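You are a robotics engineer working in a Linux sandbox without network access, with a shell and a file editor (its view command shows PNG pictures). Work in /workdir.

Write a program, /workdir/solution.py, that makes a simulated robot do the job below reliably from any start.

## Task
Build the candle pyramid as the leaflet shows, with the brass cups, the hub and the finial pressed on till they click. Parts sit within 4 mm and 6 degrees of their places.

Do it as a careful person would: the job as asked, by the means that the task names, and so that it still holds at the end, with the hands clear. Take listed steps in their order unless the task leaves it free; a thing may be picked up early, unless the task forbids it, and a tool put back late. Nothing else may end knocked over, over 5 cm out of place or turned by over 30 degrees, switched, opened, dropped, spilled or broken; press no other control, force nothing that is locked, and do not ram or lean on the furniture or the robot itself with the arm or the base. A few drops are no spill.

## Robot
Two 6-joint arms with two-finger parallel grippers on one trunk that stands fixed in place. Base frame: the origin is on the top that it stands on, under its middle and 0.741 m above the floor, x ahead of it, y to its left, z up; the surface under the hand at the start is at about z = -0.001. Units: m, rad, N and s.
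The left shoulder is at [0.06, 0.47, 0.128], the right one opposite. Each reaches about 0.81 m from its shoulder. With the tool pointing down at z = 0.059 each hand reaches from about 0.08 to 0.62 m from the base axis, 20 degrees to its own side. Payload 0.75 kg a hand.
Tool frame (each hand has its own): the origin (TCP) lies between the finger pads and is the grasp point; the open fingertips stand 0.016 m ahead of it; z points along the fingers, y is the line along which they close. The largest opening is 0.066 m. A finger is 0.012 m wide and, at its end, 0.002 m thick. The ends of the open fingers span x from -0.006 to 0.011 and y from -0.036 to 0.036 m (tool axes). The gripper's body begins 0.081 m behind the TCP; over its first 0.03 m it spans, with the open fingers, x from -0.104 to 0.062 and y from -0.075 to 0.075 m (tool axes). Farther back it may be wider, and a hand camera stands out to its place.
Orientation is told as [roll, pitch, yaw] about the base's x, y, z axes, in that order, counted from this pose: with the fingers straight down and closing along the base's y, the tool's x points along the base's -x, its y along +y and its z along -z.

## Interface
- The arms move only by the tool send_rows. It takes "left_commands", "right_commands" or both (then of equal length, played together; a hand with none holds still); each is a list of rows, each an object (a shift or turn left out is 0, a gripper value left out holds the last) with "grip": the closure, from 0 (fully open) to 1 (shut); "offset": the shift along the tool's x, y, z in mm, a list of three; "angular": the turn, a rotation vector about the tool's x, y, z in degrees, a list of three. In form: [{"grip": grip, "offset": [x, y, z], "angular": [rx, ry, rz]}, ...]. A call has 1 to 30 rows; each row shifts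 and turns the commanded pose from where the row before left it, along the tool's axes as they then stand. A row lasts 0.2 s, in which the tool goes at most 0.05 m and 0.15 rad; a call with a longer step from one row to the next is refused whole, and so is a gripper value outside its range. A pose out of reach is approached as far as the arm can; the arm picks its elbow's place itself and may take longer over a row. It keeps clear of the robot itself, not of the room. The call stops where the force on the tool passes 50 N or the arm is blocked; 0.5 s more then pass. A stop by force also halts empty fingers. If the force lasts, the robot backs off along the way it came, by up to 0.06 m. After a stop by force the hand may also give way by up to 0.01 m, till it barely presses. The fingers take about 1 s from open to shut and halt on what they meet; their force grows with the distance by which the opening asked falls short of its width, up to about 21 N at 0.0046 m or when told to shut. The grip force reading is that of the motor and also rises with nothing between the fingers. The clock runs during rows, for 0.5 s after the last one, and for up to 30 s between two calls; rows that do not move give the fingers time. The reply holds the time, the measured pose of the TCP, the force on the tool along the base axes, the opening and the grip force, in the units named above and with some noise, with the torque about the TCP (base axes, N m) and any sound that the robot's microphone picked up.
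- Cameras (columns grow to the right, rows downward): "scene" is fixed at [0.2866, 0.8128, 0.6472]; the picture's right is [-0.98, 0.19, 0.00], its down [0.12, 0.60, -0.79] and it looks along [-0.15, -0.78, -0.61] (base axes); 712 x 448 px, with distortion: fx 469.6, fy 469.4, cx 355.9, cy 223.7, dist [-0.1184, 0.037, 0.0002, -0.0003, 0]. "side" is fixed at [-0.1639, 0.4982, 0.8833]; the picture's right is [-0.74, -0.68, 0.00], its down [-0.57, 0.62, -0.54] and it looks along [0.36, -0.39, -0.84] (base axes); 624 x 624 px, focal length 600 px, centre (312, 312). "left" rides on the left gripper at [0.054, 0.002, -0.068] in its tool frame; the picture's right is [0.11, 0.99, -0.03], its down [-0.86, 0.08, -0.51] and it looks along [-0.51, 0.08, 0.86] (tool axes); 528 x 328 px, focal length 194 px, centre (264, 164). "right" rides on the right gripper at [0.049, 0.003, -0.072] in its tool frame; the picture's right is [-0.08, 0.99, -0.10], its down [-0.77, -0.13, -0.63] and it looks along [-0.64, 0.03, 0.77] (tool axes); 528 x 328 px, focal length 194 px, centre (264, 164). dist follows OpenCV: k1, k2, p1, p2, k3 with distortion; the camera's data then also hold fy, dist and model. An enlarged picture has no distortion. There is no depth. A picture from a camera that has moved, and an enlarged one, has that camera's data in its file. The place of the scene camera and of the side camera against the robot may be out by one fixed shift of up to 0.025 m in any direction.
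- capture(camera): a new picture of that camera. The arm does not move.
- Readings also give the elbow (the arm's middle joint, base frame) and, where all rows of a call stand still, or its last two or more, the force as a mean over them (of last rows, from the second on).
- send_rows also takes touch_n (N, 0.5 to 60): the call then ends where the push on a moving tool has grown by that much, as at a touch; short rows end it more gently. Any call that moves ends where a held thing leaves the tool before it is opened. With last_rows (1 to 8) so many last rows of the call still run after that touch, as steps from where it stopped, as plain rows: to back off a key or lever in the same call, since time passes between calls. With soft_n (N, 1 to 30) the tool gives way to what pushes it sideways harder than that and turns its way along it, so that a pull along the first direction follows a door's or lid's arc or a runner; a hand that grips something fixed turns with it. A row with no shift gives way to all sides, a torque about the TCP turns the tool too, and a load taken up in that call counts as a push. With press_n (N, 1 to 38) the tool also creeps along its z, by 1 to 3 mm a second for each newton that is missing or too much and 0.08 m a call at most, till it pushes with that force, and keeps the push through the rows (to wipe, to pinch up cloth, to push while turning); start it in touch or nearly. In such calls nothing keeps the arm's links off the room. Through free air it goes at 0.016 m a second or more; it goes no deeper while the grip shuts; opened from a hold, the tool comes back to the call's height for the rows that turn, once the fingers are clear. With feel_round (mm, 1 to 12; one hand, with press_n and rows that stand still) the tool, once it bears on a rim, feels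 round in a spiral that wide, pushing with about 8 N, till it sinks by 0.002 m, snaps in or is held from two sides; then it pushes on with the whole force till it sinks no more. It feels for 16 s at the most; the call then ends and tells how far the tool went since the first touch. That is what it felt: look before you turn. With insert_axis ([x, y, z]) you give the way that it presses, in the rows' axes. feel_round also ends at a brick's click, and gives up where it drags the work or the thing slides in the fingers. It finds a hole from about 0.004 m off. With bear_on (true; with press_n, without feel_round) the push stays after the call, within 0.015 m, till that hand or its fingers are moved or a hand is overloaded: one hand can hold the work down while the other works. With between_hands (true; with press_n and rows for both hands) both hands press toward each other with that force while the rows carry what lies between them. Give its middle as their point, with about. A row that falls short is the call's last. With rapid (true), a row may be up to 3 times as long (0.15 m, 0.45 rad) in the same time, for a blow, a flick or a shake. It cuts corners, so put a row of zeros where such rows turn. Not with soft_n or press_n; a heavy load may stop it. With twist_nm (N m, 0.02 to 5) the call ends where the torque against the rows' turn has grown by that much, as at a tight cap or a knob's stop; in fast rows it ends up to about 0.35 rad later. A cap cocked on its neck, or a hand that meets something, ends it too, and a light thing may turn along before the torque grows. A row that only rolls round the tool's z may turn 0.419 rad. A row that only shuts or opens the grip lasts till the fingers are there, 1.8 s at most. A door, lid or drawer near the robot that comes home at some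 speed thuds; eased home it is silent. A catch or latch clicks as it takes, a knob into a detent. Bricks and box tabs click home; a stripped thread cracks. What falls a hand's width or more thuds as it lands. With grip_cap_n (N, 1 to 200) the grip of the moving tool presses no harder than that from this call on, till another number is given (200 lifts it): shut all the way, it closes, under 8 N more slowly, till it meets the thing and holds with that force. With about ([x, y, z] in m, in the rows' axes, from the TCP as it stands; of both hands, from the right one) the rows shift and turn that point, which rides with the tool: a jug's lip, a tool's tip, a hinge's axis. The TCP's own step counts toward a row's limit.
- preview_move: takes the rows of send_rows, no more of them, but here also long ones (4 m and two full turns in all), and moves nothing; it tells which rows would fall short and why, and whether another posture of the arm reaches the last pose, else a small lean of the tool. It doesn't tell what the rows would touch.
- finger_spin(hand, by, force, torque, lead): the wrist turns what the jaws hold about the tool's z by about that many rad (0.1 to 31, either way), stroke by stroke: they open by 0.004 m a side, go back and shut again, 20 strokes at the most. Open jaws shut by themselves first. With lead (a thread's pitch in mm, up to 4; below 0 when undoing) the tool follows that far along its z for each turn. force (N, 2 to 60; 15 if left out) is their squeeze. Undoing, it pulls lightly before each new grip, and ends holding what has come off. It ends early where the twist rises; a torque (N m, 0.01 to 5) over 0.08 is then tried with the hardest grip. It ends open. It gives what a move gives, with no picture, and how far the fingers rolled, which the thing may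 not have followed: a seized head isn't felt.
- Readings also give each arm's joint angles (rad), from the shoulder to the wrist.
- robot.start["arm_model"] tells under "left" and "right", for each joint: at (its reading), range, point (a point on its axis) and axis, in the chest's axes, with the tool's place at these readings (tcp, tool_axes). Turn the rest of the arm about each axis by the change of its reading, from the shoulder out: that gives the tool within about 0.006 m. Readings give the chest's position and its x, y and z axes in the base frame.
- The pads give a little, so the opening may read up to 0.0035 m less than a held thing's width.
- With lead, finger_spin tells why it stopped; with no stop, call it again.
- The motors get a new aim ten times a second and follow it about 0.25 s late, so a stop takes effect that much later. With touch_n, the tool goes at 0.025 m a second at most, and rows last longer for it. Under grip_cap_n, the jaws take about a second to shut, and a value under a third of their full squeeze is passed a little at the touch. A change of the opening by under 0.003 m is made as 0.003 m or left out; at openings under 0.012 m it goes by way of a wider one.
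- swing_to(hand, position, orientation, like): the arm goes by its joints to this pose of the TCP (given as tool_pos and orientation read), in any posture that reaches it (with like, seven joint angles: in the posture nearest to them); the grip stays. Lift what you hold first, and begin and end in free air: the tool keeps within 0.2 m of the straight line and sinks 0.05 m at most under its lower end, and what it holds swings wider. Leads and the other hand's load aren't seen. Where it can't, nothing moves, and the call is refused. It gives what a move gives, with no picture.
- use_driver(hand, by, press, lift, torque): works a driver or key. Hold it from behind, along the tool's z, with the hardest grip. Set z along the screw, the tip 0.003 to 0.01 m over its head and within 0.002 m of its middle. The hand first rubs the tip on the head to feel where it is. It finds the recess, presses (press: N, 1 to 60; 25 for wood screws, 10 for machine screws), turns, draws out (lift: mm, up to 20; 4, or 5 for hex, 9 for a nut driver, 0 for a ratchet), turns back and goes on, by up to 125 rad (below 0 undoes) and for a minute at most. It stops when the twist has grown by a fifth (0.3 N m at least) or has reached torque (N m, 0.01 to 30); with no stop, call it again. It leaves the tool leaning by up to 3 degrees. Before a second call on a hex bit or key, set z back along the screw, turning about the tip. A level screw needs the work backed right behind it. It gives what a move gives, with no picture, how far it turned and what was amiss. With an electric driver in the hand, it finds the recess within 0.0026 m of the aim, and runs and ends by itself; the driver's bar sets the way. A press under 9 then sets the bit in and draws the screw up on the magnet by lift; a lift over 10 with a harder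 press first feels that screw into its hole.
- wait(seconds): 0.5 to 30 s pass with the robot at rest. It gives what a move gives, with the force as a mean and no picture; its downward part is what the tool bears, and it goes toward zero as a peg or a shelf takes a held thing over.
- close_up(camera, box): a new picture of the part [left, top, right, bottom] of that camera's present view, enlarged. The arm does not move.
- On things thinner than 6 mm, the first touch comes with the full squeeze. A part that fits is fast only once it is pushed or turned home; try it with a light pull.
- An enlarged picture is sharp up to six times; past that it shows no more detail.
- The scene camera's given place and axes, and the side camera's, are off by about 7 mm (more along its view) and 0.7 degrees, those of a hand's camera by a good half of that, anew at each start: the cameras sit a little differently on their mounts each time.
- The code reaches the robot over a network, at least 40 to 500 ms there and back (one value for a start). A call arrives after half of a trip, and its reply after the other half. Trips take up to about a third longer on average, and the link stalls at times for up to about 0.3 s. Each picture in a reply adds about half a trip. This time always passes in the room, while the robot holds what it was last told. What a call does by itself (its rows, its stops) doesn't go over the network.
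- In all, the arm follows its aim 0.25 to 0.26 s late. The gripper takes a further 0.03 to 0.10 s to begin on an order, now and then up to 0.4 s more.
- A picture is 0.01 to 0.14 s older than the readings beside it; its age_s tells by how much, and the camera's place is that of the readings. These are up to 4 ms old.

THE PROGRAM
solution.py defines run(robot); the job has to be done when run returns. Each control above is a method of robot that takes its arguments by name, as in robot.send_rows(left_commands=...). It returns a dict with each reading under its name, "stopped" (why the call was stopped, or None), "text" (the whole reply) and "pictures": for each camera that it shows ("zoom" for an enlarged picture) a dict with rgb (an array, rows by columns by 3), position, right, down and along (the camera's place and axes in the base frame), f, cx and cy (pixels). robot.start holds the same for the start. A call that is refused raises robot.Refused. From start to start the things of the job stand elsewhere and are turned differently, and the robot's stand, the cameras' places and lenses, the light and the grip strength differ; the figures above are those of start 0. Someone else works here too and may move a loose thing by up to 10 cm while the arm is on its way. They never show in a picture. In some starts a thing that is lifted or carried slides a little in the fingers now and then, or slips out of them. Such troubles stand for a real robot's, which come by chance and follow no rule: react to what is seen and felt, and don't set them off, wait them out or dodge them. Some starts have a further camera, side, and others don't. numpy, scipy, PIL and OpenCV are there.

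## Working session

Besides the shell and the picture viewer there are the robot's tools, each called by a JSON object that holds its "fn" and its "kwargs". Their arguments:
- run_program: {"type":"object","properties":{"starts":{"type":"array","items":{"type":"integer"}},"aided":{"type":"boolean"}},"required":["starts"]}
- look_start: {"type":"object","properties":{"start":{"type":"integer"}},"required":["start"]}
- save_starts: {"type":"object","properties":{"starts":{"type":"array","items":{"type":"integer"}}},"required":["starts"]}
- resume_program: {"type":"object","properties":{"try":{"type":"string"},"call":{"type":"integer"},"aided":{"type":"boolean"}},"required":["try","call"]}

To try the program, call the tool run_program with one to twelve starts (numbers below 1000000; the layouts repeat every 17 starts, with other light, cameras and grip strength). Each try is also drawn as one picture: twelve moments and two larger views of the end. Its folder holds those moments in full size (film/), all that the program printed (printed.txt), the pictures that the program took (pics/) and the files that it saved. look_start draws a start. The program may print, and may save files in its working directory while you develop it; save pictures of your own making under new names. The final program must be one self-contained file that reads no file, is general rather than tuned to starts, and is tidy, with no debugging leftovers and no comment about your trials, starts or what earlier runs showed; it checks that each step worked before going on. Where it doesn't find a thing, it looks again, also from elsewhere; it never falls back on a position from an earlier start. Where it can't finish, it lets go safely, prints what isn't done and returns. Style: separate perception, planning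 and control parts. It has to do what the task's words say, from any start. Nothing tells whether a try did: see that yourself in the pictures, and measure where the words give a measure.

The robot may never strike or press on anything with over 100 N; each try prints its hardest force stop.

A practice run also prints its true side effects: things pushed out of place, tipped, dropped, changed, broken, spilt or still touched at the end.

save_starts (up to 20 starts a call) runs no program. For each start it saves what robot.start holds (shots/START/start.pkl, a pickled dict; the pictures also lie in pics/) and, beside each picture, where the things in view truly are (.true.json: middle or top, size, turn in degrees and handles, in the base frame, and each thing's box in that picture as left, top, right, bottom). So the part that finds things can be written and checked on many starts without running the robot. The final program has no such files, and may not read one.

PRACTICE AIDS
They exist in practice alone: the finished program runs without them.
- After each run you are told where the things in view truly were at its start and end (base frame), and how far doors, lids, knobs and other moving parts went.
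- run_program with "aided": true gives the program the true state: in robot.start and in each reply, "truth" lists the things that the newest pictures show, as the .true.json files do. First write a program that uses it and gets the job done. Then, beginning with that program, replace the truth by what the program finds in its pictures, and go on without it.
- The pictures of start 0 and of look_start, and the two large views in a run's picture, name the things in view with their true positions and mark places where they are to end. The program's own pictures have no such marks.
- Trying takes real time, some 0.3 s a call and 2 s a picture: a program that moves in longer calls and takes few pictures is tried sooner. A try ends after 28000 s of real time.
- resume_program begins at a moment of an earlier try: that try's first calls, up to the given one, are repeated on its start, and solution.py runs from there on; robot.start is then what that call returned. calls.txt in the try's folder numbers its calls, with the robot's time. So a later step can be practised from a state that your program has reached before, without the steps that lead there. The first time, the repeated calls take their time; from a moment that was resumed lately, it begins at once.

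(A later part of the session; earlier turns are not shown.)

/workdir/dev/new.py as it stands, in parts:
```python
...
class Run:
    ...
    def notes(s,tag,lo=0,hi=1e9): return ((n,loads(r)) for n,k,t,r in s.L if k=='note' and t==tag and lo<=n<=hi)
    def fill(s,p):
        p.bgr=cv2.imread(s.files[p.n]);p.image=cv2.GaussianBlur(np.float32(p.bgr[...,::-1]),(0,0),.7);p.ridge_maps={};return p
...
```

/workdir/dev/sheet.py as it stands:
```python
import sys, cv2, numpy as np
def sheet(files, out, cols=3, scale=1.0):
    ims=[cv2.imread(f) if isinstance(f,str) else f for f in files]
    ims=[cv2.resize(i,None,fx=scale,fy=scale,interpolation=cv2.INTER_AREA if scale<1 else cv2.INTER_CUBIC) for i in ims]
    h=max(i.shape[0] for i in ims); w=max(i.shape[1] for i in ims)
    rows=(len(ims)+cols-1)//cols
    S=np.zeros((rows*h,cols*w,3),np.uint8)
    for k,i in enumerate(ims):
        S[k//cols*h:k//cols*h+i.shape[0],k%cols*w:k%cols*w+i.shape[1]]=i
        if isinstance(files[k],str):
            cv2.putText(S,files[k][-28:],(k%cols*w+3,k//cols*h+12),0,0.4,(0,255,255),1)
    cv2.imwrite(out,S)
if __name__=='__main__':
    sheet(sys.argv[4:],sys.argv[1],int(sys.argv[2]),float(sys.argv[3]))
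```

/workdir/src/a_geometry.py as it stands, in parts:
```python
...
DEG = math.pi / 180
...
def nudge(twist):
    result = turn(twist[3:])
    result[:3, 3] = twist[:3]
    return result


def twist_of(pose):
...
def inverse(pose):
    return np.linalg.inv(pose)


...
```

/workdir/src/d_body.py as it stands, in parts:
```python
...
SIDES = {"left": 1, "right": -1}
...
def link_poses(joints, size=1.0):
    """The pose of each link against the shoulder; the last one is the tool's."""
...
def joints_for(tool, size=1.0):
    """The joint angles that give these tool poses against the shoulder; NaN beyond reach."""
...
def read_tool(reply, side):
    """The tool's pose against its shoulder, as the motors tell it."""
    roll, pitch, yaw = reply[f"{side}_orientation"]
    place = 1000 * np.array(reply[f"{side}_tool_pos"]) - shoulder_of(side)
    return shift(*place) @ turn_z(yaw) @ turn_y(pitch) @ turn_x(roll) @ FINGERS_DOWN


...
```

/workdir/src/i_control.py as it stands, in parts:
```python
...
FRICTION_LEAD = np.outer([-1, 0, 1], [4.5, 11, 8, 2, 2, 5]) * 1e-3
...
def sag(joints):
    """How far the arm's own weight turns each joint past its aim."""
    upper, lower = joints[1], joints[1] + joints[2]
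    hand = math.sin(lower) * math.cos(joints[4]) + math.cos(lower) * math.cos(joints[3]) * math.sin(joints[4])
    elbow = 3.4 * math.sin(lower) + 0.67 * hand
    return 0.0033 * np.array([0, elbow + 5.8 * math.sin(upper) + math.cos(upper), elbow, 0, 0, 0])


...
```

View /workdir/view/a.png

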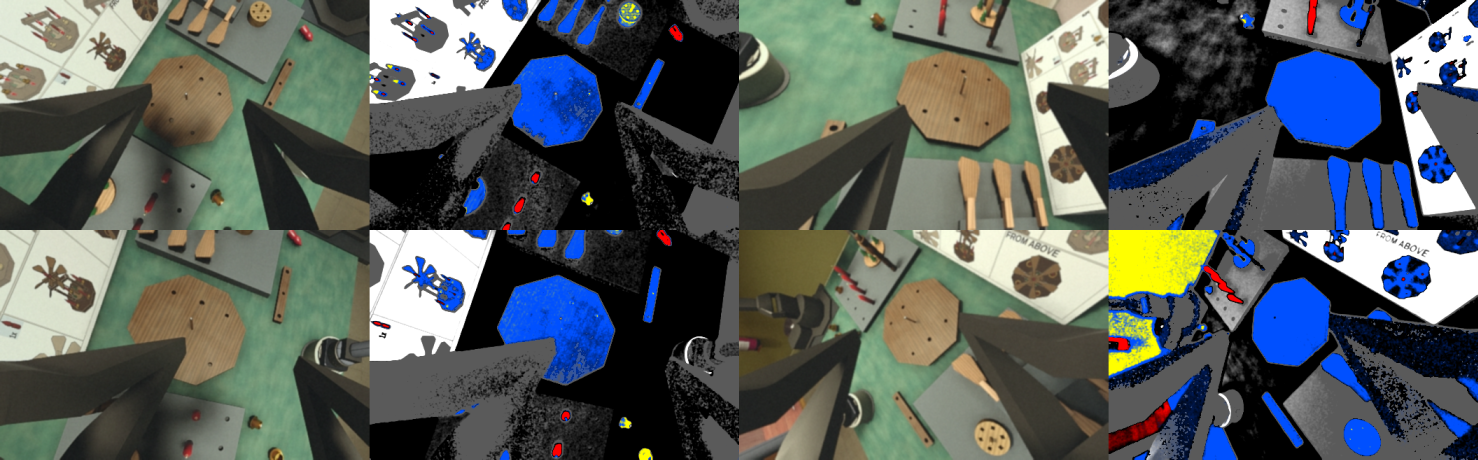

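```bash
cd /workdir && cat >> dev/new.py <<'E'
def commands(R):
    C={h:read_tool(R.L[0][3],h) for h in SIDES}
    for n,k,t,r in R.L:
        if k=='swing_to':
            h=t['hand'];C[h]=read_tool({h+'_orientation':t['orientation'],h+'_tool_pos':t['position']},h)
        elif k=='send_rows':
            h=[x for x in t if 'commands' in x][0][:-9]
            for row in t[h+'_commands']: C[h]=C[h]@nudge(np.r_[row['offset'],np.array(row['angular'])*DEG])
            if r['stopped']: C[h]=read_tool(r,h)
        else: continue
        yield n,h,joints_for(C[h]),joints_for(read_tool(r,h)),r
E
python - <<'E'
import sys;sys.path.insert(0,'dev')
from new import *
R=Run('013_start19')
for n,h,c,q,r in commands(R):
    if h=='right' and n>60: print(n,q,((c+sag(q)-q)*1000).round())
for name in('013_start22','013_start23'):
    R=Run(name);n,(lo,P)=next(R.notes('overview'))
    for p in P[::2]:
        R.fill(p);L=np.log(p.image+5)-p.chain.tint;a=L[...,0]-L[...,1];m=p.image[...,1]>70
        from scipy.ndimage import gaussian_filter1d as g
        h=g(np.histogram(a[m],100,(-.5,.5))[0]*1.,1.5);pk=[i-50 for i in range(1,99) if h[i]>h[i-1] and h[i]>=h[i+1] and h[i]>h.max()*.08]
        print(name,p.n,p.chain.side,pk)
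E
```

```text
61 [ 0.44  0.18  1.33  0.63  1.75 -1.37] [-3.  3. -1.  7.  3. -6.]
63 [0.86 0.63 0.54 0.6  1.92 1.64] [  6.  22. -15.   4.   4.  10.]
64 [0.87 0.66 0.64 0.59 1.85 1.7 ] [ 2. -8. 15.  2. -6. -6.]
66 [ 0.55 -0.55  2.3   1.01  1.16  0.63] [  0. -11.  12.   4.  -8.   0.]
67 [ 0.55 -0.56  2.31  1.01  1.15  0.62] [-0. -7. 11.  8. -4. -2.]
69 [ 1.3  -0.45  1.91 -0.25  1.36 -1.1 ] [ 15.   4.  -5. -13.  -1.   2.]
70 [ 1.73 -0.39  2.24 -1.12  1.22 -1.58] [  6.  11.   8. -10.   4.  12.]
72 [ 0.79 -0.4   1.92 -0.4   1.62 -0.54] [ -8. -10.  -2.  -3.  -1.   5.]
73 [ 0.16 -0.41  1.73  0.06  1.88  0.15] [-12.   1.   1.   3.   1.   0.]
96 [-0.11 -0.99  2.11  0.61  2.04  0.45] [ 21.  -4.   8.   1. -14.  23.]
013_start22 86 left [-29, -3, 5, 16, 22]
013_start22 90 left [-28, -3, 5, 17, 24]
013_start22 95 left [-29, -3, 8, 15]
013_start22 100 left [-30, -4, 7, 14, 21]
013_start22 105 right [-26, 0, 15, 27]
013_start22 109 right [-28, 0]
013_start22 114 right [-25, 0, 17, 28]
013_start23 74 left [-25, -2, 5, 15]
013_start23 80 left [-24, -2, 6, 9]
013_start23 86 left [-25, -1, 10, 23]
013_start23 91 left [-24, -2, 10, 24]
013_start23 96 right [-19, 4]
013_start23 102 right [-22, 5, 32]
013_start23 106 right [-21, 4, 26, 31]
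```

```bash
cd /workdir && python - <<'E'
import sys;sys.path.insert(0,'dev')
from new import *
for name,side in(('013_start19','right'),('013_start22','left')):
  R=Run(name);L={n:(k,t) for n,k,t,r in R.L if k!='note'};prev=None
  for n,h,c,q,r in commands(R):
    if h!=side: continue
    k,t=L[n]
    if k=='send_rows' and len(t[h+'_commands'])<30:
        row=t[h+'_commands'][-1];C=link_poses(c)[-1];way=np.round(np.clip((c-joints_for(C@inverse(nudge(np.r_[row['offset'],np.array(row['angular'])*DEG]))))/4e-4,-1,1))
        E=link_poses(q-sag(q)+FRICTION_LEAD[2]*way)[-1]
        print(n,len(t[h+'_commands']),(E-C)[:3,3].round(1),(twist_of(E@inverse(C))[3:]*1000).round(),((c+sag(q)-q)*1000).round(),way)
    elif k!='send_rows': print(n,k,((c+sag(q)-q)*1000).round())
E
```

```text
1 swing_to [-1. -1.  1.  1. -2. -0.]
2 20 [2.  2.9 1.3] [ 3. -4.  3.] [-4.  4.  2. -1.  0. -1.] [ 1.  1. -1. -0. -1.  1.]
40 22 [ 1.  -2.   0.8] [ -4. -11.   2.] [ 7. 15. -7. 12. -4.  8.] [ 1.  1. -1.  1. -1.  1.]
43 7 [-0.4  1.3 -3.6] [-8.  2. -4.] [ 3.  3. -8. -2. -0. -9.] [ 1.  1. -1. -1.  1. -1.]
46 5 [-0.2 -0.   1.5] [ 4.  7. -5.] [  6. -11.  16.  -9.  -7.  -5.] [ 1. -1.  1. -1. -1. -1.]
49 1 [ 0.7  0.1 -4.5] [-10.  10.  -3.] [-3.  2.  7.  2. -2.  2.] [-1.  1.  1.  1.  1.  1.]
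51 27 [0.6 2.2 0.6] [-0. -1. -0.] [ 5. -8.  9. -1. -3.  6.] [ 1. -0.  0. -1. -1.  1.]
54 2 [ 0.7 -1.4  0.2] [ 3.  8. -4.] [  7.  -5.   8. -11.   3.  -3.] [ 1. -1.  1. -1.  1. -1.]
58 2 [ 0.1  0.5 -2. ] [-5.  3.  3.] [-2.  6.  9.  6. -3. -6.] [ 0.  1.  1.  1. -1. -1.]
61 20 [-2.5 -0.7  2.2] [ -1. -10.  -2.] [-3.  3. -1.  7.  3. -6.] [-0. -1.  1.  1. -1. -1.]
64 8 [ 0.9 -1.2  3.1] [ 2. -6. -2.] [ 2. -8. 15.  2. -6. -6.] [ 0. -1.  1. -0. -1. -1.]
67 2 [ 0.9 -1.2  1.2] [ -1. -10.   0.] [-0. -7. 11.  8. -4. -2.] [-1. -1.  1.  1. -1. -1.]
70 27 [ 0.6 -0.2 -1.4] [-4.  7.  1.] [  6.  11.   8. -10.   4.  12.] [-0.  1.  1. -1. -1.  1.]
73 22 [-0.7  0.5 -1.8] [-6.  3.  1.] [-12.   1.   1.   3.   1.   0.] [-1. -0.  1. -1. -1.  1.]
96 18 [-1.9 -1.4  0.1] [-2. -3. -2.] [ 21.  -4.   8.   1. -14.  23.] [-1. -1.  1.  1.  1.  1.]
3 swing_to [-0. -0.  0. -0. -0. -0.]
4 21 [-0.5  0.1  2.4] [-5. -5. -5.] [ 2. -7. 14.  3. -5. -2.] [ 1. -1.  1.  0. -1.  1.]
5 29 [-0.4  0.5 -6.1] [11.  9. -2.] [-5.  5. -1. -1. -3. -8.] [-1.  1.  1. -1. -1. -1.]
7 29 [ 0.2 -0.3  4.4] [ -7. -19.   0.] [ 6. -3.  1.  2.  5.  6.] [ 1. -1. -1.  1.  1.  1.]
11 23 [-1.3 -0.5  5.3] [-12.   3.   4.] [-0. -7.  2. -2. -6.  5.] [-1. -1. -1. -1. -1. -1.]
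13 23 [ 0.7 -0.4 -2.2] [ 3. 11. -5.] [ 5.  3.  6. -1.  0.  0.] [ 1.  1.  1. -1.  1.  1.]
52 13 [-0.6  6.2  7. ] [  3. -12.   7.] [-1.  5.  9. -7. -8.  7.] [ 1. -1.  1.  1.  1.  1.]
55 12 [-1.1  0.   1.6] [-7. 10.  3.] [-6. -8. 13. 12. -3. -5.] [-1. -1.  1.  1. -1. -1.]
58 8 [ 0.6  0.3 -3. ] [3. 5. 4.] [-8.  8.  4.  7.  5. 10.] [-1.  1.  1.  1.  1.  1.]
62 14 [0.8 0.8 3.9] [ 12. -13.  -2.] [  2.  -7.   9. -11.  -1.   4.] [-0. -1. -1.  1.  1. -1.]
65 8 [-0.5  0.2  2.5] [-6.  5. -1.] [-6. 11.  4.  7. -4.  1.] [-1.  1. -1.  1.  1.  1.]
67 15 [-0.5  0.2  0.8] [-3. -2. -1.] [ 6. -8.  7. -2.  1.  5.] [ 1. -1.  1. -1. -0.  1.]
70 25 [-1.1  0.6  0.8] [ 4. -8. -3.] [ 3. -5.  8. -5. -4. -9.] [ 1. -1.  1. -1. -1. -1.]
73 16 [-0.6  0.1  4. ] [-4.  1. -0.] [ 2.  3.  3.  3. -8. -0.] [ 0.  0. -1. -1.  1.  1.]
76 5 [-0.2  0.4 -0.9] [2. 1. 2.] [ -4.  12. -11.   2.   2.   7.] [-1.  1. -1.  1.  1.  1.]
79 15 [1.6 1.8 2.7] [-3.  3.  4.] [-3. -4. 11.  3. -8. -4.] [ 1. -1.  1. -1. -1. -0.]
82 11 [ 0.2  0.9 -1.6] [ 7.  2. -2.] [ 4.  9. -8. -7. -1. -5.] [ 1.  1. -1. -1.  1. -1.]
84 28 [0.1 0.5 2.2] [ 1. -9.  6.] [ 5. -7. 13. -1.  2. 10.] [ 1. -1.  1.  1.  1.  1.]
85 17 [0.  0.3 0.5] [  0. -10.   2.] [ 3. -6.  9. -4.  5. -6.] [ 1. -1.  1. -1.  1. -1.]
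87 26 [0.4 0.4 0.3] [-1. -6. -0.] [ -5.  14. -10.  -1.   4.  -7.] [-1.  1. -1.  1. -0. -1.]
89 29 [ 0.5  1.1 -0.6] [ 5.  3. -3.] [ 1.  7. 12. -4. -3.  4.] [ 0.  1.  1.  1. -1.  1.]
91 28 [-0.9 -0.5  1.4] [ 9. -5.  2.] [ 2. -2. 10. -8.  1. 13.] [-1. -1.  1. -1. -1.  1.]
94 27 [-2.3 -1.1  1.3] [-4.  2. -6.] [ 5. -7.  8.  1. -2. -6.] [ 0. -1.  1. -1. -1. -1.]
96 29 [ 1.2  0.1 -2.1] [3. 5. 7.] [-7.  7.  7.  4. -0. -3.] [ 0.  1.  1. -1. -1. -1.]
99 11 [0.3 0.1 1.2] [ 4. -6.  6.] [ 1. -8. 10. -4.  1.  9.] [-0. -1.  1.  1. -1.  1.]
101 23 [2.8 0.9 1.7] [-3. -1. -3.] [-5.  2.  4.  1. -0. -6.] [ 1.  1. -1. -1.  1.  1.]
```

```bash
cd /workdir && ls && wc -l src/*.py dev/*.py && cat mk.sh
```

```text
dev
mk.sh
pics
runs
shots
solution.py
src
start0
view
   149 src/a_geometry.py
   173 src/b_solids.py
   132 src/c_kit.py
    78 src/d_body.py
   182 src/e_belief.py
   207 src/f_pictures.py
   155 src/g_finding.py
   209 src/h_planning.py
   118 src/i_control.py
    88 src/j_job.py
     9 dev/an2.py
    21 dev/an3.py
    20 dev/an4.py
     3 dev/cal0.py
    38 dev/calfit.py
    58 dev/carm.py
    12 dev/col.py
    14 dev/colt.py
    31 dev/exp1.py
    18 dev/exp2.py
    18 dev/exp3.py
    29 dev/exp4.py
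    41 dev/exp5.py
    58 dev/exp6.py
    91 dev/fit0.py
    21 dev/fric.py
    10 dev/hand.py
    88 dev/kin.py
    27 dev/leaf.py
     3 dev/lib.py
    14 dev/mkcal.py
    33 dev/new.py
    19 dev/pf1.py
    24 dev/pf2.py
    52 dev/pfit.py
    16 dev/prof.py
    11 dev/rect.py
    14 dev/sheet.py
     7 dev/t.py
    85 dev/tail.py
  2376 total
#!/bin/bash
# mk.sh final | mk.sh [extra dev files]
cd /workdir
if [ "$1" = final ]; then cat src/*.py > solution.py; else cat src/*.py dev/tail.py $(ls dev/tail2.py 2>/dev/null) "$@" > solution.py; fi
python -c "import ast;ast.parse(open('solution.py').read())"; wc -l solution.py
```

```bash
cd /workdir && cat src/a_geometry.py src/b_solids.py
```

```text
"""Builds the candle pyramid.

The hand cameras match models of the parts to their pictures. From these sightings the
program calibrates both arms and keeps a map of all things. One arm carries a part while
the other looks on from the side.

Lengths are millimetres of the kit at its nominal size, with the table top at z = 0; the
size of the robot in these units is one of the calibrated values. Poses are 4 x 4 matrices.
"""
import itertools
import math
from collections import namedtuple
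from dataclasses import dataclass
from functools import cached_property, partial

import cv2
import numpy as np
from scipy.spatial import ConvexHull
from scipy.spatial.transform import Rotation

DEG = math.pi / 180
UP = np.array([0.0, 0.0, 1.0])
norm = np.linalg.norm
dice = np.random.default_rng(0)


# ======================================================================================
# Geometry. A twist is a small motion: three shifts, then a rotation vector.
# ======================================================================================

def skew(v):
    return np.array([[0, -v[2], v[1]], [v[2], 0, -v[0]], [-v[1], v[0], 0]], float)


def turn(vector):
    result, angle = np.eye(4), norm(vector)
    if angle > 1e-12:
        k = skew(vector) / angle
        result[:3, :3] += math.sin(angle) * k + (1 - math.cos(angle)) * k @ k
    return result


def turn_about(axis, angle):
    """The turn, or stack of turns, about the axis with this index."""
    result = np.zeros(np.shape(angle) + (4, 4))
    i, j = (axis + 1) % 3, (axis + 2) % 3
    result[..., axis, axis] = result[..., 3, 3] = 1
    result[..., i, i] = result[..., j, j] = np.cos(angle)
    result[..., j, i] = np.sin(angle)
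    result[..., i, j] = -result[..., j, i]
    return result


turn_x, turn_y, turn_z = (partial(turn_about, axis) for axis in range(3))


def spins(count):
    return turn_z(np.arange(count) * 2 * math.pi / count)


def shift(x, y, z):
    return np.array([[1, 0, 0, x], [0, 1, 0, y], [0, 0, 1, z], [0, 0, 0, 1.0]])


def rise(z):
    return shift(0, 0, z)


def nudge(twist):
    result = turn(twist[3:])
    result[:3, 3] = twist[:3]
    return result


def twist_of(pose):
    r = pose[:3, :3]
    axis = np.array([r[2, 1] - r[1, 2], r[0, 2] - r[2, 0], r[1, 0] - r[0, 1]]) / 2
    sine, cosine = norm(axis), (r[0, 0] + r[1, 1] + r[2, 2] - 1) / 2
    if cosine < -0.99:
        axis = Rotation.from_matrix(r).as_rotvec()
    elif sine > 1e-12:
        axis *= math.atan2(sine, cosine) / sine
    return np.concatenate([pose[:3, 3], axis])


def inverse(pose):
    return np.linalg.inv(pose)


def apply(pose, points):
    """Moves points by a pose; a stack of poses gives a stack of point sets."""
    if pose.ndim == 2:
        return points @ pose[:3, :3].T + pose[:3, 3]
    return points @ pose[..., :3, :3].swapaxes(-1, -2) + pose[..., None, :3, 3]


def adjoint(pose):
    """Carries a twist from the pose's own frame into the outer frame."""
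    result = np.zeros((6, 6))
    result[:3, :3] = result[3:, 3:] = pose[:3, :3]
    result[:3, 3:] = skew(pose[:3, 3]) @ pose[:3, :3]
    return result


def doubt(mm, degrees, frame=np.eye(4)):
    """The covariance of a twist with these deviations along and about the frame's axes."""
    root = adjoint(frame) * np.r_[np.ones(3) * mm, np.ones(3) * degrees * DEG]
    return root @ root.T


def unit(v):
    return v / (norm(v, axis=-1, keepdims=True) + 1e-12)


def angle_between(a, b):
    return math.acos(min(1.0, max(-1.0, float(unit(a) @ unit(b)))))


def turn_onto(a, b):
    """The shortest turn that brings direction a onto direction b."""
    return turn(unit(skew(a) @ b + [1e-9, 0, 0]) * angle_between(a, b))


def spread(a, b, step):
    """Evenly spaced points between a and b, without the ends."""
    count = max(1, int(round(norm(np.subtract(b, a)) / step)))
    return np.asarray(a) + np.outer((np.arange(count) + 0.5) / count, np.subtract(b, a))


def lattice(*axes):
    return np.stack(np.meshgrid(*axes, indexing="ij"), -1).reshape(-1, len(axes)).astype(float)


def first_in_cells(points, size):
    cells = np.floor(points / size).astype(np.int64) @ np.array([1, 1 << 16, 1 << 32])
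    return np.sort(np.unique(cells, return_index=True)[1])


def thinned(points, size):
    return points[first_in_cells(points, size)]


def scattered(points, count):
    """A few of the points, far apart from each other."""
    chosen, gaps = [], norm(points - points.mean(0), axis=1) + 1e6
    for _ in range(count):
        chosen.append(points[gaps.argmax()])
        gaps = np.minimum(gaps, norm(points - chosen[-1], axis=1))
    return np.array(chosen)


# ======================================================================================
# Solids. An edge sample is a row of point, tangent and the normals of the two faces that
# meet there.
# ======================================================================================

def ring_samples(centre, radius, first, second, step):
    count = max(12, int(2 * math.pi * radius / step))
    angles = np.arange(count) * 2 * math.pi / count
    out = np.stack([np.cos(angles), np.sin(angles), np.zeros(count)], 1)
    return np.hstack([centre + radius * out, np.cross(UP, out),
                      first[0] * out + first[1] * UP, second[0] * out + second[1] * UP])


def line_samples(a, b, first, second, step):
    points = spread(a, b, step)
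    return np.hstack([points, np.tile(np.r_[unit(b - a), first, second], (len(points), 1))])


class Turned:
    """A round solid, given by its (radius, height) profile from the bottom up."""

    def __init__(self, profile, step=1.0):
        self.profile = np.array([(0, profile[0][1]), *profile, (0, profile[-1][1])], float)
        self.run = np.diff(self.profile, axis=0)
        normals = unit(self.run[:, ::-1] * [1, -1])
        self.edges = np.vstack([np.zeros((0, 12))] + [
            ring_samples(z * UP, r, below, above, step)
            for (r, z), below, above in zip(self.profile[1:], normals, normals[1:])
            if r > 1 and below @ above < 0.85])
        self.flank = np.array([(*point, *n) for a, b, n in zip(self.profile, self.profile[1:], normals)
                               if n[0] > 0.2 for point in spread(a, b, step)])

    def outline(self, eye):
        x, y, height = eye
        r, z, out, climb = self.flank.T
        cosine = (r - climb / out * (height - z)) / (math.hypot(x, y) + 1e-9)
        r, z, out, climb, cosine = (np.tile(v[abs(cosine) < 1], 2) for v in (r, z, out, climb, cosine))
        angles = math.atan2(y, x) + np.arccos(cosine) * np.repeat([1, -1], len(r) // 2)
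        c, s = np.cos(angles), np.sin(angles)
        sides = np.stack([r * c, r * s, z, -climb * c, -climb * s, out,
                          out * c, out * s, climb, out * c, out * s, climb], 1)
        return np.vstack([self.edges, sides])

    def hides(self, points, eye, margin):
        tall = self.run[:, 1] > 1e-6
        (r0, z0), (dr, dz) = self.profile[:-1][tall].T, self.run[tall].T
        ray = eye - points
        climb = np.where(abs(ray[:, 2:]) < 1e-6, 1e-6, ray[:, 2:])
        enter, leave = (z0 - margin - points[:, 2:]) / climb, (z0 + dz + margin - points[:, 2:]) / climb
        low, high = np.maximum(np.minimum(enter, leave), 0), np.minimum(np.maximum(enter, leave), 1)
        radius, growth = r0 + margin + dr / dz * (points[:, 2:] - z0), dr / dz * climb
        a = (ray[:, :2] ** 2).sum(1)[:, None] - growth ** 2
        b = (ray[:, :2] * points[:, :2]).sum(1)[:, None] - radius * growth
        c = (points[:, :2] ** 2).sum(1)[:, None] - radius ** 2
        nearest = np.clip(-b / np.maximum(a, 1e-9), low, high)
        inside = np.minimum.reduce([(a * t + 2 * b) * t + c for t in (low, high, nearest)]) < 0
        return (inside & (low < high)).any(1)

    def distance(self, points):
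        r, z = np.hypot(points[:, 0], points[:, 1]), points[:, 2]
        dr, dz = r[:, None] - self.profile[:-1, 0], z[:, None] - self.profile[:-1, 1]
        t = np.clip((dr * self.run[:, 0] + dz * self.run[:, 1]) / ((self.run ** 2).sum(1) + 1e-9), 0, 1)
        gap = np.sqrt(((dr - t * self.run[:, 0]) ** 2 + (dz - t * self.run[:, 1]) ** 2).min(1))
        inside = r < np.interp(z, self.profile[1:-1, 1], self.profile[1:-1, 0], -1, -1)
        return np.where(inside, -gap, gap)

    def skin(self, step):
        levels = [self.profile[1:-1]] + [spread(a, a + run, step) for a, run in zip(self.profile, self.run)
                                         if norm(run) > step]
        return np.vstack([ring_samples(z * UP, r, (0, 0), (0, 0), step)[:, :3]
                          for r, z in np.vstack(levels)])


class Block:
    """A convex solid, given by its corners."""

    def __init__(self, corners, step=1.0):
        self.corners = np.array(corners, float)
        hull = ConvexHull(self.corners)
        self.triangles = self.corners[hull.simplices]
        self.faces = np.unique(hull.equations.round(5), axis=0)
        normals = hull.equations[:, :3]
        self.lines = [(*self.corners[np.delete(hull.simplices[i], k)], normals[i], normals[j])
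                      for i, others in enumerate(hull.neighbors) for k, j in enumerate(others)
                      if j > i and normals[i] @ normals[j] < 0.9999]
        self.edges = np.vstack([line_samples(*line, step) for line in self.lines])

    def outline(self, eye):
        return self.edges

    def hides(self, points, eye, margin):
        height = points @ self.faces[:, :3].T + self.faces[:, 3] - margin
        slope = (eye - points) @ self.faces[:, :3].T
        slope[abs(slope) < 1e-9] = 1e-9
        crossing = -height / slope
        return np.where(slope < 0, crossing, 0).max(1, initial=0) < np.where(slope > 0, crossing, 1).min(1, initial=1)

    def distance(self, points):
        return (points @ self.faces[:, :3].T + self.faces[:, 3]).max(1)

    def skin(self, step):
        rims = [spread(a, b, step) for a, b, _, _ in self.lines]
        faces = [spread(a, end, step) for a, b, c in self.triangles for end in spread(b, c, step)]
        return np.vstack([self.corners, thinned(np.vstack(rims + faces), step)])


def box(xs, ys, zs, step=1.0):
    return Block(lattice(xs, ys, zs), step)


def round_hole(x, y, z, radius, facing=1):
    return ring_samples(np.array([x, y, z], float), radius, (0, facing), (-1, 0), 0.8)


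def square_hole(pose, half):
    corners = apply(pose, np.array([(1, 1, 0), (-1, 1, 0), (-1, -1, 0), (1, -1, 0)]) * float(half))
    return np.vstack([line_samples(a, b, UP, unit(pose[:3, 3] - (a + b) / 2), 0.8)[1:-1]
                      for a, b in zip(corners, np.roll(corners, -1, 0))])


RIM, CREASE, HOLE = range(3)


class Shape:
    """Solids and hole mouths that move as one. `bulk` takes up room but is not looked for."""

    def __init__(self, solids, holes=(), bulk=(), grain=5.0):
        self.solids, self.volumes, self.grain = solids, [*solids, *bulk], grain
        self.holes = np.vstack([np.zeros((0, 12)), *holes])
        self.skin = np.vstack([solid.skin(grain) for solid in self.volumes])
        self.centre = (self.skin.min(0) + self.skin.max(0)) / 2
        self.extent = self.skin.max(0) - self.centre
        self.radius = norm(self.skin - self.centre, axis=1).max()

    def distance(self, points):
        return np.minimum.reduce([solid.distance(points) for solid in self.volumes])

    def hides(self, points, eye, margin):
        """Which of the points the shape hides from the eye."""
        hidden = np.zeros(len(points), bool)
        ray, offset = eye - points, self.centre - points
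        t = np.clip((ray * offset).sum(1) / (ray ** 2).sum(1), 0, 1)
        near = np.flatnonzero(norm(offset - t[:, None] * ray, axis=1) < self.radius + margin + 1)
        if len(near):
            for solid in self.solids:
                hidden[near] |= solid.hides(points[near], eye, margin)
        return hidden

    def edges(self, eye, spacing):
        """The edges seen from the eye, no denser than the angle `spacing`.

        Gives their points, the normals of their planes of sight and their sorts.
        """
        rows = np.vstack([solid.outline(eye) for solid in self.solids] + [self.holes])
        sight = unit(eye - rows[:, :3])
        first, second = (sight * rows[:, 6:9]).sum(1), (sight * rows[:, 9:]).sum(1)
        sharp = (rows[:, 6:9] * rows[:, 9:]).sum(1) < 0.85
        sorts = np.where(np.minimum(first, second) > 1e-4, CREASE, RIM)
        sorts[len(rows) - len(self.holes):] = HOLE
        normals = np.cross(sight, rows[:, 3:6])
        seen = np.where(sorts == HOLE, first > 0.15, np.maximum(first, second) > -1e-4)
        seen &= (sorts != CREASE) | (sharp & (np.minimum(first, second) > 0.12))
        keep = np.flatnonzero(seen & (norm(normals, axis=1) > 0.1))
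        keep = keep[first_in_cells(rows[keep, :3], spacing * norm(eye - self.centre) / 2)]
        keep = keep[~self.hides(rows[keep, :3] + 0.3 * sight[keep], eye, -0.04)]
        keep = keep[np.argsort(sorts[keep] == CREASE, kind="stable")]
        keep = keep[first_in_cells(sight[keep], spacing)]
        return rows[keep, :3], unit(normals[keep]), sorts[keep]


Body = namedtuple("Body", "owner shape pose")
```

```bash
cd /workdir && cat src/c_kit.py src/d_body.py
```

```text
# ======================================================================================
# The kit. A part's frame lies at the end that goes into its seat, with z up as built.
# ======================================================================================

WOOD, RED, BRASS, GREY, WHITE = range(5)
ROUND = 24
TRAY_HEIGHT = 17.5
BASE_HEIGHT, PIN_TOP, SHAFT_TOP, PILLAR_TOP, PEG = 16, 64, 145, 139, 12
HUB_HEIGHT, HUB_TOP, CUP_TOP = 18, 36, 27
PILLAR_HOLES = [(-60, 0), (60, 0)]
CUP_HOLES = list(itertools.product((-56.2, 56.2), repeat=2))
VANE_HOLES = spins(6) @ shift(18, 0, HUB_HEIGHT)

Pinch = namedtuple("Pinch", "x z width cost", defaults=[0.0])


@dataclass(eq=False)
class Kind:
    """One sort of thing. The fingers pinch it along its y axis."""
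    name: str
    colour: int
    shape: Shape
    count: int = 1
    symmetry: int = ROUND
    pinches: tuple = ()
    stowed: tuple = ()
    reversible: bool = False
    clicks: bool = False

    @cached_property
    def filling(self):
        """Points all through the solids."""
        points = self.shape.centre + self.shape.extent * dice.uniform(-1, 1, (20000, 3))
        return points[np.any([solid.distance(points) < -0.8 for solid in self.shape.solids], 0)]

    @cached_property
    def rests(self):
        """The poses in which it stays put on level ground."""
        skin = self.shape.skin - self.filling.mean(0)
        faces, wobbles = ConvexHull(skin).equations, (spins(12) @ turn_y(12 * DEG))[:, :3, 2]
        found = []
        for down, height in zip(faces[:, :3], -faces[:, 3]):
            stands = (faces @ np.r_[height * down, 1]).max() < 1e-6
            if stands and (skin @ apply(turn_onto(UP, down), wobbles).T).max(0).min() > height:
                if self.symmetry > 2:
                    down = np.array([math.hypot(*down[:2]), 0, down[2]])
                if all(angle_between(down, other) > 12 * DEG for other in found):
                    found.append(down)
        tips = [turn_onto(down, -UP) for down in found]
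        return [rise(-apply(tip, self.shape.skin)[:, 2].min()) @ tip for tip in tips]

    @cached_property
    def poses(self):
        """The ways it may be met with, short of a shift and turn on the table."""
        loose = [rise(ground) @ rest for ground in (0, TRAY_HEIGHT) for rest in self.rests] if self.pinches else []
        return [*self.stowed, *loose]


def vane_shape():
    peg = Block([(x * half, y * half, z) for half, z in ((2, 0), (3, 1.5), (3, PEG)) for x in (-1, 1) for y in (-1, 1)])
    blade = np.array([(x, y * half, z) for x, half in ((32, 8.3), (80, 21), (92, 16))
                      for y in (-1, 1) for z in (-1.5, 1.5)])
    return Shape([peg, box((-4.6, 34.2), (-5, 5), (PEG, 24.8)), Block(apply(rise(18.3) @ turn_x(30 * DEG), blade))])


def pillar_shape():
    half = [(3.7, 0), (5, 2), (5, PEG), (8, PEG), (8, 24), (6.2, 28.5), (8, 33), (8, 51), (7, 59)]
    return Shape([Turned([*half, (8, PILLAR_TOP / 2), *[(r, PILLAR_TOP - z) for r, z in half[::-1]]])])


def base_shape():
    corners = apply(spins(8) @ turn_z(22.5 * DEG), np.array([(113.65, 0, 0), (113.65, 0, BASE_HEIGHT)]))
    holes = [round_hole(*at, BASE_HEIGHT, 5.3) for at in PILLAR_HOLES]
    holes += [round_hole(*at, BASE_HEIGHT, 4.3) for at in CUP_HOLES]
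    pin = Turned([(2.5, BASE_HEIGHT), (2.5, PIN_TOP - 1), (1.5, PIN_TOP)])
    return Shape([Block(corners.reshape(-1, 3), 1.5), pin], holes, grain=12)


BASE = Kind("base", WOOD, base_shape(), symmetry=2, stowed=(rise(0),))
TURNTABLE = Kind(
    "turntable", WOOD,
    Shape([Turned([(42, 0), (42, 7), (41, 8), (8, 8), (8, 60), (6, 64), (3, 64), (3, 144), (2, SHAFT_TOP)])],
          bulk=[Turned([(39, 8), (39, 20), (31, 44)])], grain=8),
    pinches=(Pinch(0, 100, 6), Pinch(0, 122, 6, 0.3), Pinch(0, 78, 6, 0.3)))
PILLAR = Kind(
    "pillar", WOOD, pillar_shape(), count=2, reversible=True, stowed=(rise(6.4),),
    pinches=(Pinch(0, 122, 16), Pinch(0, 98, 16, 0.3), Pinch(0, 70, 16, 1.0)))
BEAM = Kind(
    "beam", WOOD,
    Shape([box((-73, 73), (-11, 11), (0, PEG))],
          [round_hole(0, 0, PEG, 4)] + [round_hole(*at, PEG, 5.25) for at in PILLAR_HOLES]),
    symmetry=2, stowed=(rise(9) @ turn_y(7 * DEG), rise(16) @ turn_y(13 * DEG)),
    pinches=(Pinch(0, 8.5, 22), Pinch(22, 8.5, 22, 0.6), Pinch(-22, 8.5, 22, 0.6)))
CUP = Kind(
    "cup", BRASS,
    Shape([Turned([(2.9, 0), (4, 1.5), (4, 9), (11, 9), (15, 12), (15, 13), (9.85, 13), (9.85, CUP_TOP)], 0.7)],
          [round_hole(0, 0, CUP_TOP, 8.5)]),
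    count=4, clicks=True, stowed=(rise(9.4),), pinches=(Pinch(0, 23, 19.7), Pinch(0, 24.5, 19.7, 0.4)))
CANDLE = Kind(
    "candle", RED, Shape([Turned([(5.8, 0), (7, 2), (7, 58), (2, 68.5)])], bulk=[Turned([(1, 68.5), (1, 75.5)])]),
    count=4, stowed=(rise(4.9),), pinches=(Pinch(0, 52, 14), Pinch(0, 38, 14, 0.4)))
HUB = Kind(
    "hub", WOOD,
    Shape([Turned([(27, 0), (27, HUB_HEIGHT), (3, HUB_HEIGHT), (3, HUB_TOP - 1), (2.3, HUB_TOP)])],
          [square_hole(pose, 3.2) for pose in VANE_HOLES] + [round_hole(0, 0, 0, 3.3, -1)]),
    symmetry=6, clicks=True, pinches=(Pinch(0, 11, 54), Pinch(0, 13, 54, 0.3)))
VANE = Kind(
    "vane", WOOD, vane_shape(), count=6, symmetry=1, stowed=(rise(22.8) @ turn_y(4 * DEG),),
    pinches=(Pinch(14, 20.5, 10), Pinch(21, 20.5, 10, 0.2), Pinch(17, 22.5, 10, 0.5)))
FINIAL = Kind(
    "finial", RED,
    Shape([Turned([(8.5, 0), (8.5, 16), (6.5, 20), (9, 27), (7.5, 34), (0.1, 47)], 0.7)], [round_hole(0, 0, 0, 4.5, -1)]),
    clicks=True, pinches=(Pinch(0, 27.5, 18),))
CANDLE_TRAY = Kind(
    "candle tray", GREY,
    Shape([box((-94.5, 170), (-114.3, 114.3), (0, 18.4), 3)],
          [round_hole(-62, y, 18.4, 4.85) for y in (-87, -29, 29, 87)], grain=25),
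    symmetry=1, stowed=(rise(0),))
VANE_TRAY = Kind(
    "vane tray", GREY,
    Shape([box((-213, 69.5), (-115, 115), (0, 16.3), 3), box((-65, 68), (-27, 27), (16.3, 33.9), 3)], grain=25),
    symmetry=1, stowed=(rise(0),))

BUILD_ORDER = (TURNTABLE, PILLAR, BEAM, CUP, CANDLE, HUB, VANE, FINIAL)


def leaflet_kind(size):
    """The leaflet is an A3 sheet whatever the size of the kit."""
    sheet = box((0, 3), (-210 * size, 210 * size), (0, 297 * size), 4)
    return Kind("leaflet", WHITE, Shape([sheet], grain=25), symmetry=1, stowed=(rise(3) @ turn_y(30 * DEG),))


# ======================================================================================
# The robot's body, in its own millimetres.
# ======================================================================================

SIDES = {"left": 1, "right": -1}
JOINT_AXES = (2, 1, 1, 2, 1, 2)
JOINT_PLACES = np.array([(0, 0, 0), (0, 0, 0), (59.6, 0, 300), (0, 0, 200), (0, 0, 100), (0, 0, 199.7)])
JOINT_RANGE = np.array([(-2.4, -1.5, 0.5, -2.2, 0.3, -2.9), (2.4, 1.15, 2.95, 2.2, 2.15, 2.9)])
FINGERS_DOWN = turn_y(math.pi)
PINCH_POINT = np.array([2.5, 0, 11])
FULL_GAP = 66


def finger_shape(sign):
    sections = ((16.5, (-6, 11), (0, 2.5)), (-35, (-24, 24), (4.5, 26)), (-50, (-27, 27), (5.5, 27)),
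                (-72, (-19, 19), (5.5, 28)))
    return Shape([Block([(x, sign * y, z) for z, xs, ys in sections for x in xs for y in ys], 20)], grain=7)


FINGERS = {sign: finger_shape(sign) for sign in (1, -1)}
PALM = Shape([box((-18, 26), (-75, 75), (-96, -72), 20), box((-40, 15), (-20, 20), (-135, -96), 20),
              box((18, 64), (-14, 14), (-92, -64), 20), box((-112, -40), (-23, 23), (-134, -92), 20),
              Turned([(45, -215), (45, -135)], 20)], grain=18)
FOREARM = Shape([Turned([(42, -30), (42, 300)], 20)], grain=35)
UPPER_ARM = Shape([box((-35, 35), (-45, 45), (0, 325), 20)], grain=35)
FOOT = Shape([Turned([(75, -140), (75, -45), (62, -45), (62, 45)], 20)], grain=35)
PLATE = Shape([box((-105, 105), (-105, 215), (-140, -112), 20)], grain=35)
MAST = Shape([Turned([(55, 0), (55, 130), (35, 150), (20, 400)], 20)], grain=35)


def shoulder_of(side):
    return np.array([60, 470 * SIDES[side], 128.0])


def link_poses(joints, size=1.0):
    """The pose of each link against the shoulder; the last one is the tool's."""
    poses = []
    for i, (axis, place) in enumerate(zip(JOINT_AXES, JOINT_PLACES)):
        step = turn_about(axis, joints[..., i])
        step[..., :3, 3] = place * size
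        poses.append(poses[-1] @ step if poses else step)
    return poses


def joints_for(tool, size=1.0):
    """The joint angles that give these tool poses against the shoulder; NaN beyond reach."""
    wrist = tool[..., :3, 3] / size - JOINT_PLACES[5, 2] * tool[..., :3, 2]
    upper, lower, span = norm(JOINT_PLACES[2]), JOINT_PLACES[3:5, 2].sum(), norm(wrist, axis=-1)
    crook = math.atan2(JOINT_PLACES[2, 0], JOINT_PLACES[2, 2])
    span = np.where((span > 50) & (span < upper + lower), span, np.nan)
    waist = np.arctan2(wrist[..., 1], wrist[..., 0])
    shoulder = (np.arctan2(norm(wrist[..., :2], axis=-1), wrist[..., 2]) - crook
                - np.arccos((upper ** 2 + span ** 2 - lower ** 2) / (2 * upper * span)))
    elbow = crook + np.arccos((span ** 2 - upper ** 2 - lower ** 2) / (2 * upper * lower))
    rest = (turn_z(waist) @ turn_y(shoulder + elbow)).swapaxes(-1, -2) @ tool
    return np.stack([waist, shoulder, elbow, np.arctan2(rest[..., 1, 2], rest[..., 0, 2]),
                     np.arccos(np.clip(rest[..., 2, 2], -1, 1)), np.arctan2(rest[..., 2, 1], -rest[..., 2, 0])], -1)


def in_range(joints):
    return ((joints > JOINT_RANGE[0]) & (joints < JOINT_RANGE[1])).all(-1)


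def read_tool(reply, side):
    """The tool's pose against its shoulder, as the motors tell it."""
    roll, pitch, yaw = reply[f"{side}_orientation"]
    place = 1000 * np.array(reply[f"{side}_tool_pos"]) - shoulder_of(side)
    return shift(*place) @ turn_z(yaw) @ turn_y(pitch) @ turn_x(roll) @ FINGERS_DOWN


def read_camera(data, side):
    """A hand camera's pose against its shoulder, as the motors tell it."""
    left, _, right = np.linalg.svd(np.array([data["right"], data["down"], data["along"]]).T)
    pose = shift(*(1000 * np.array(data["position"]) - shoulder_of(side)))
    pose[:3, :3] = left @ right
    return pose
```

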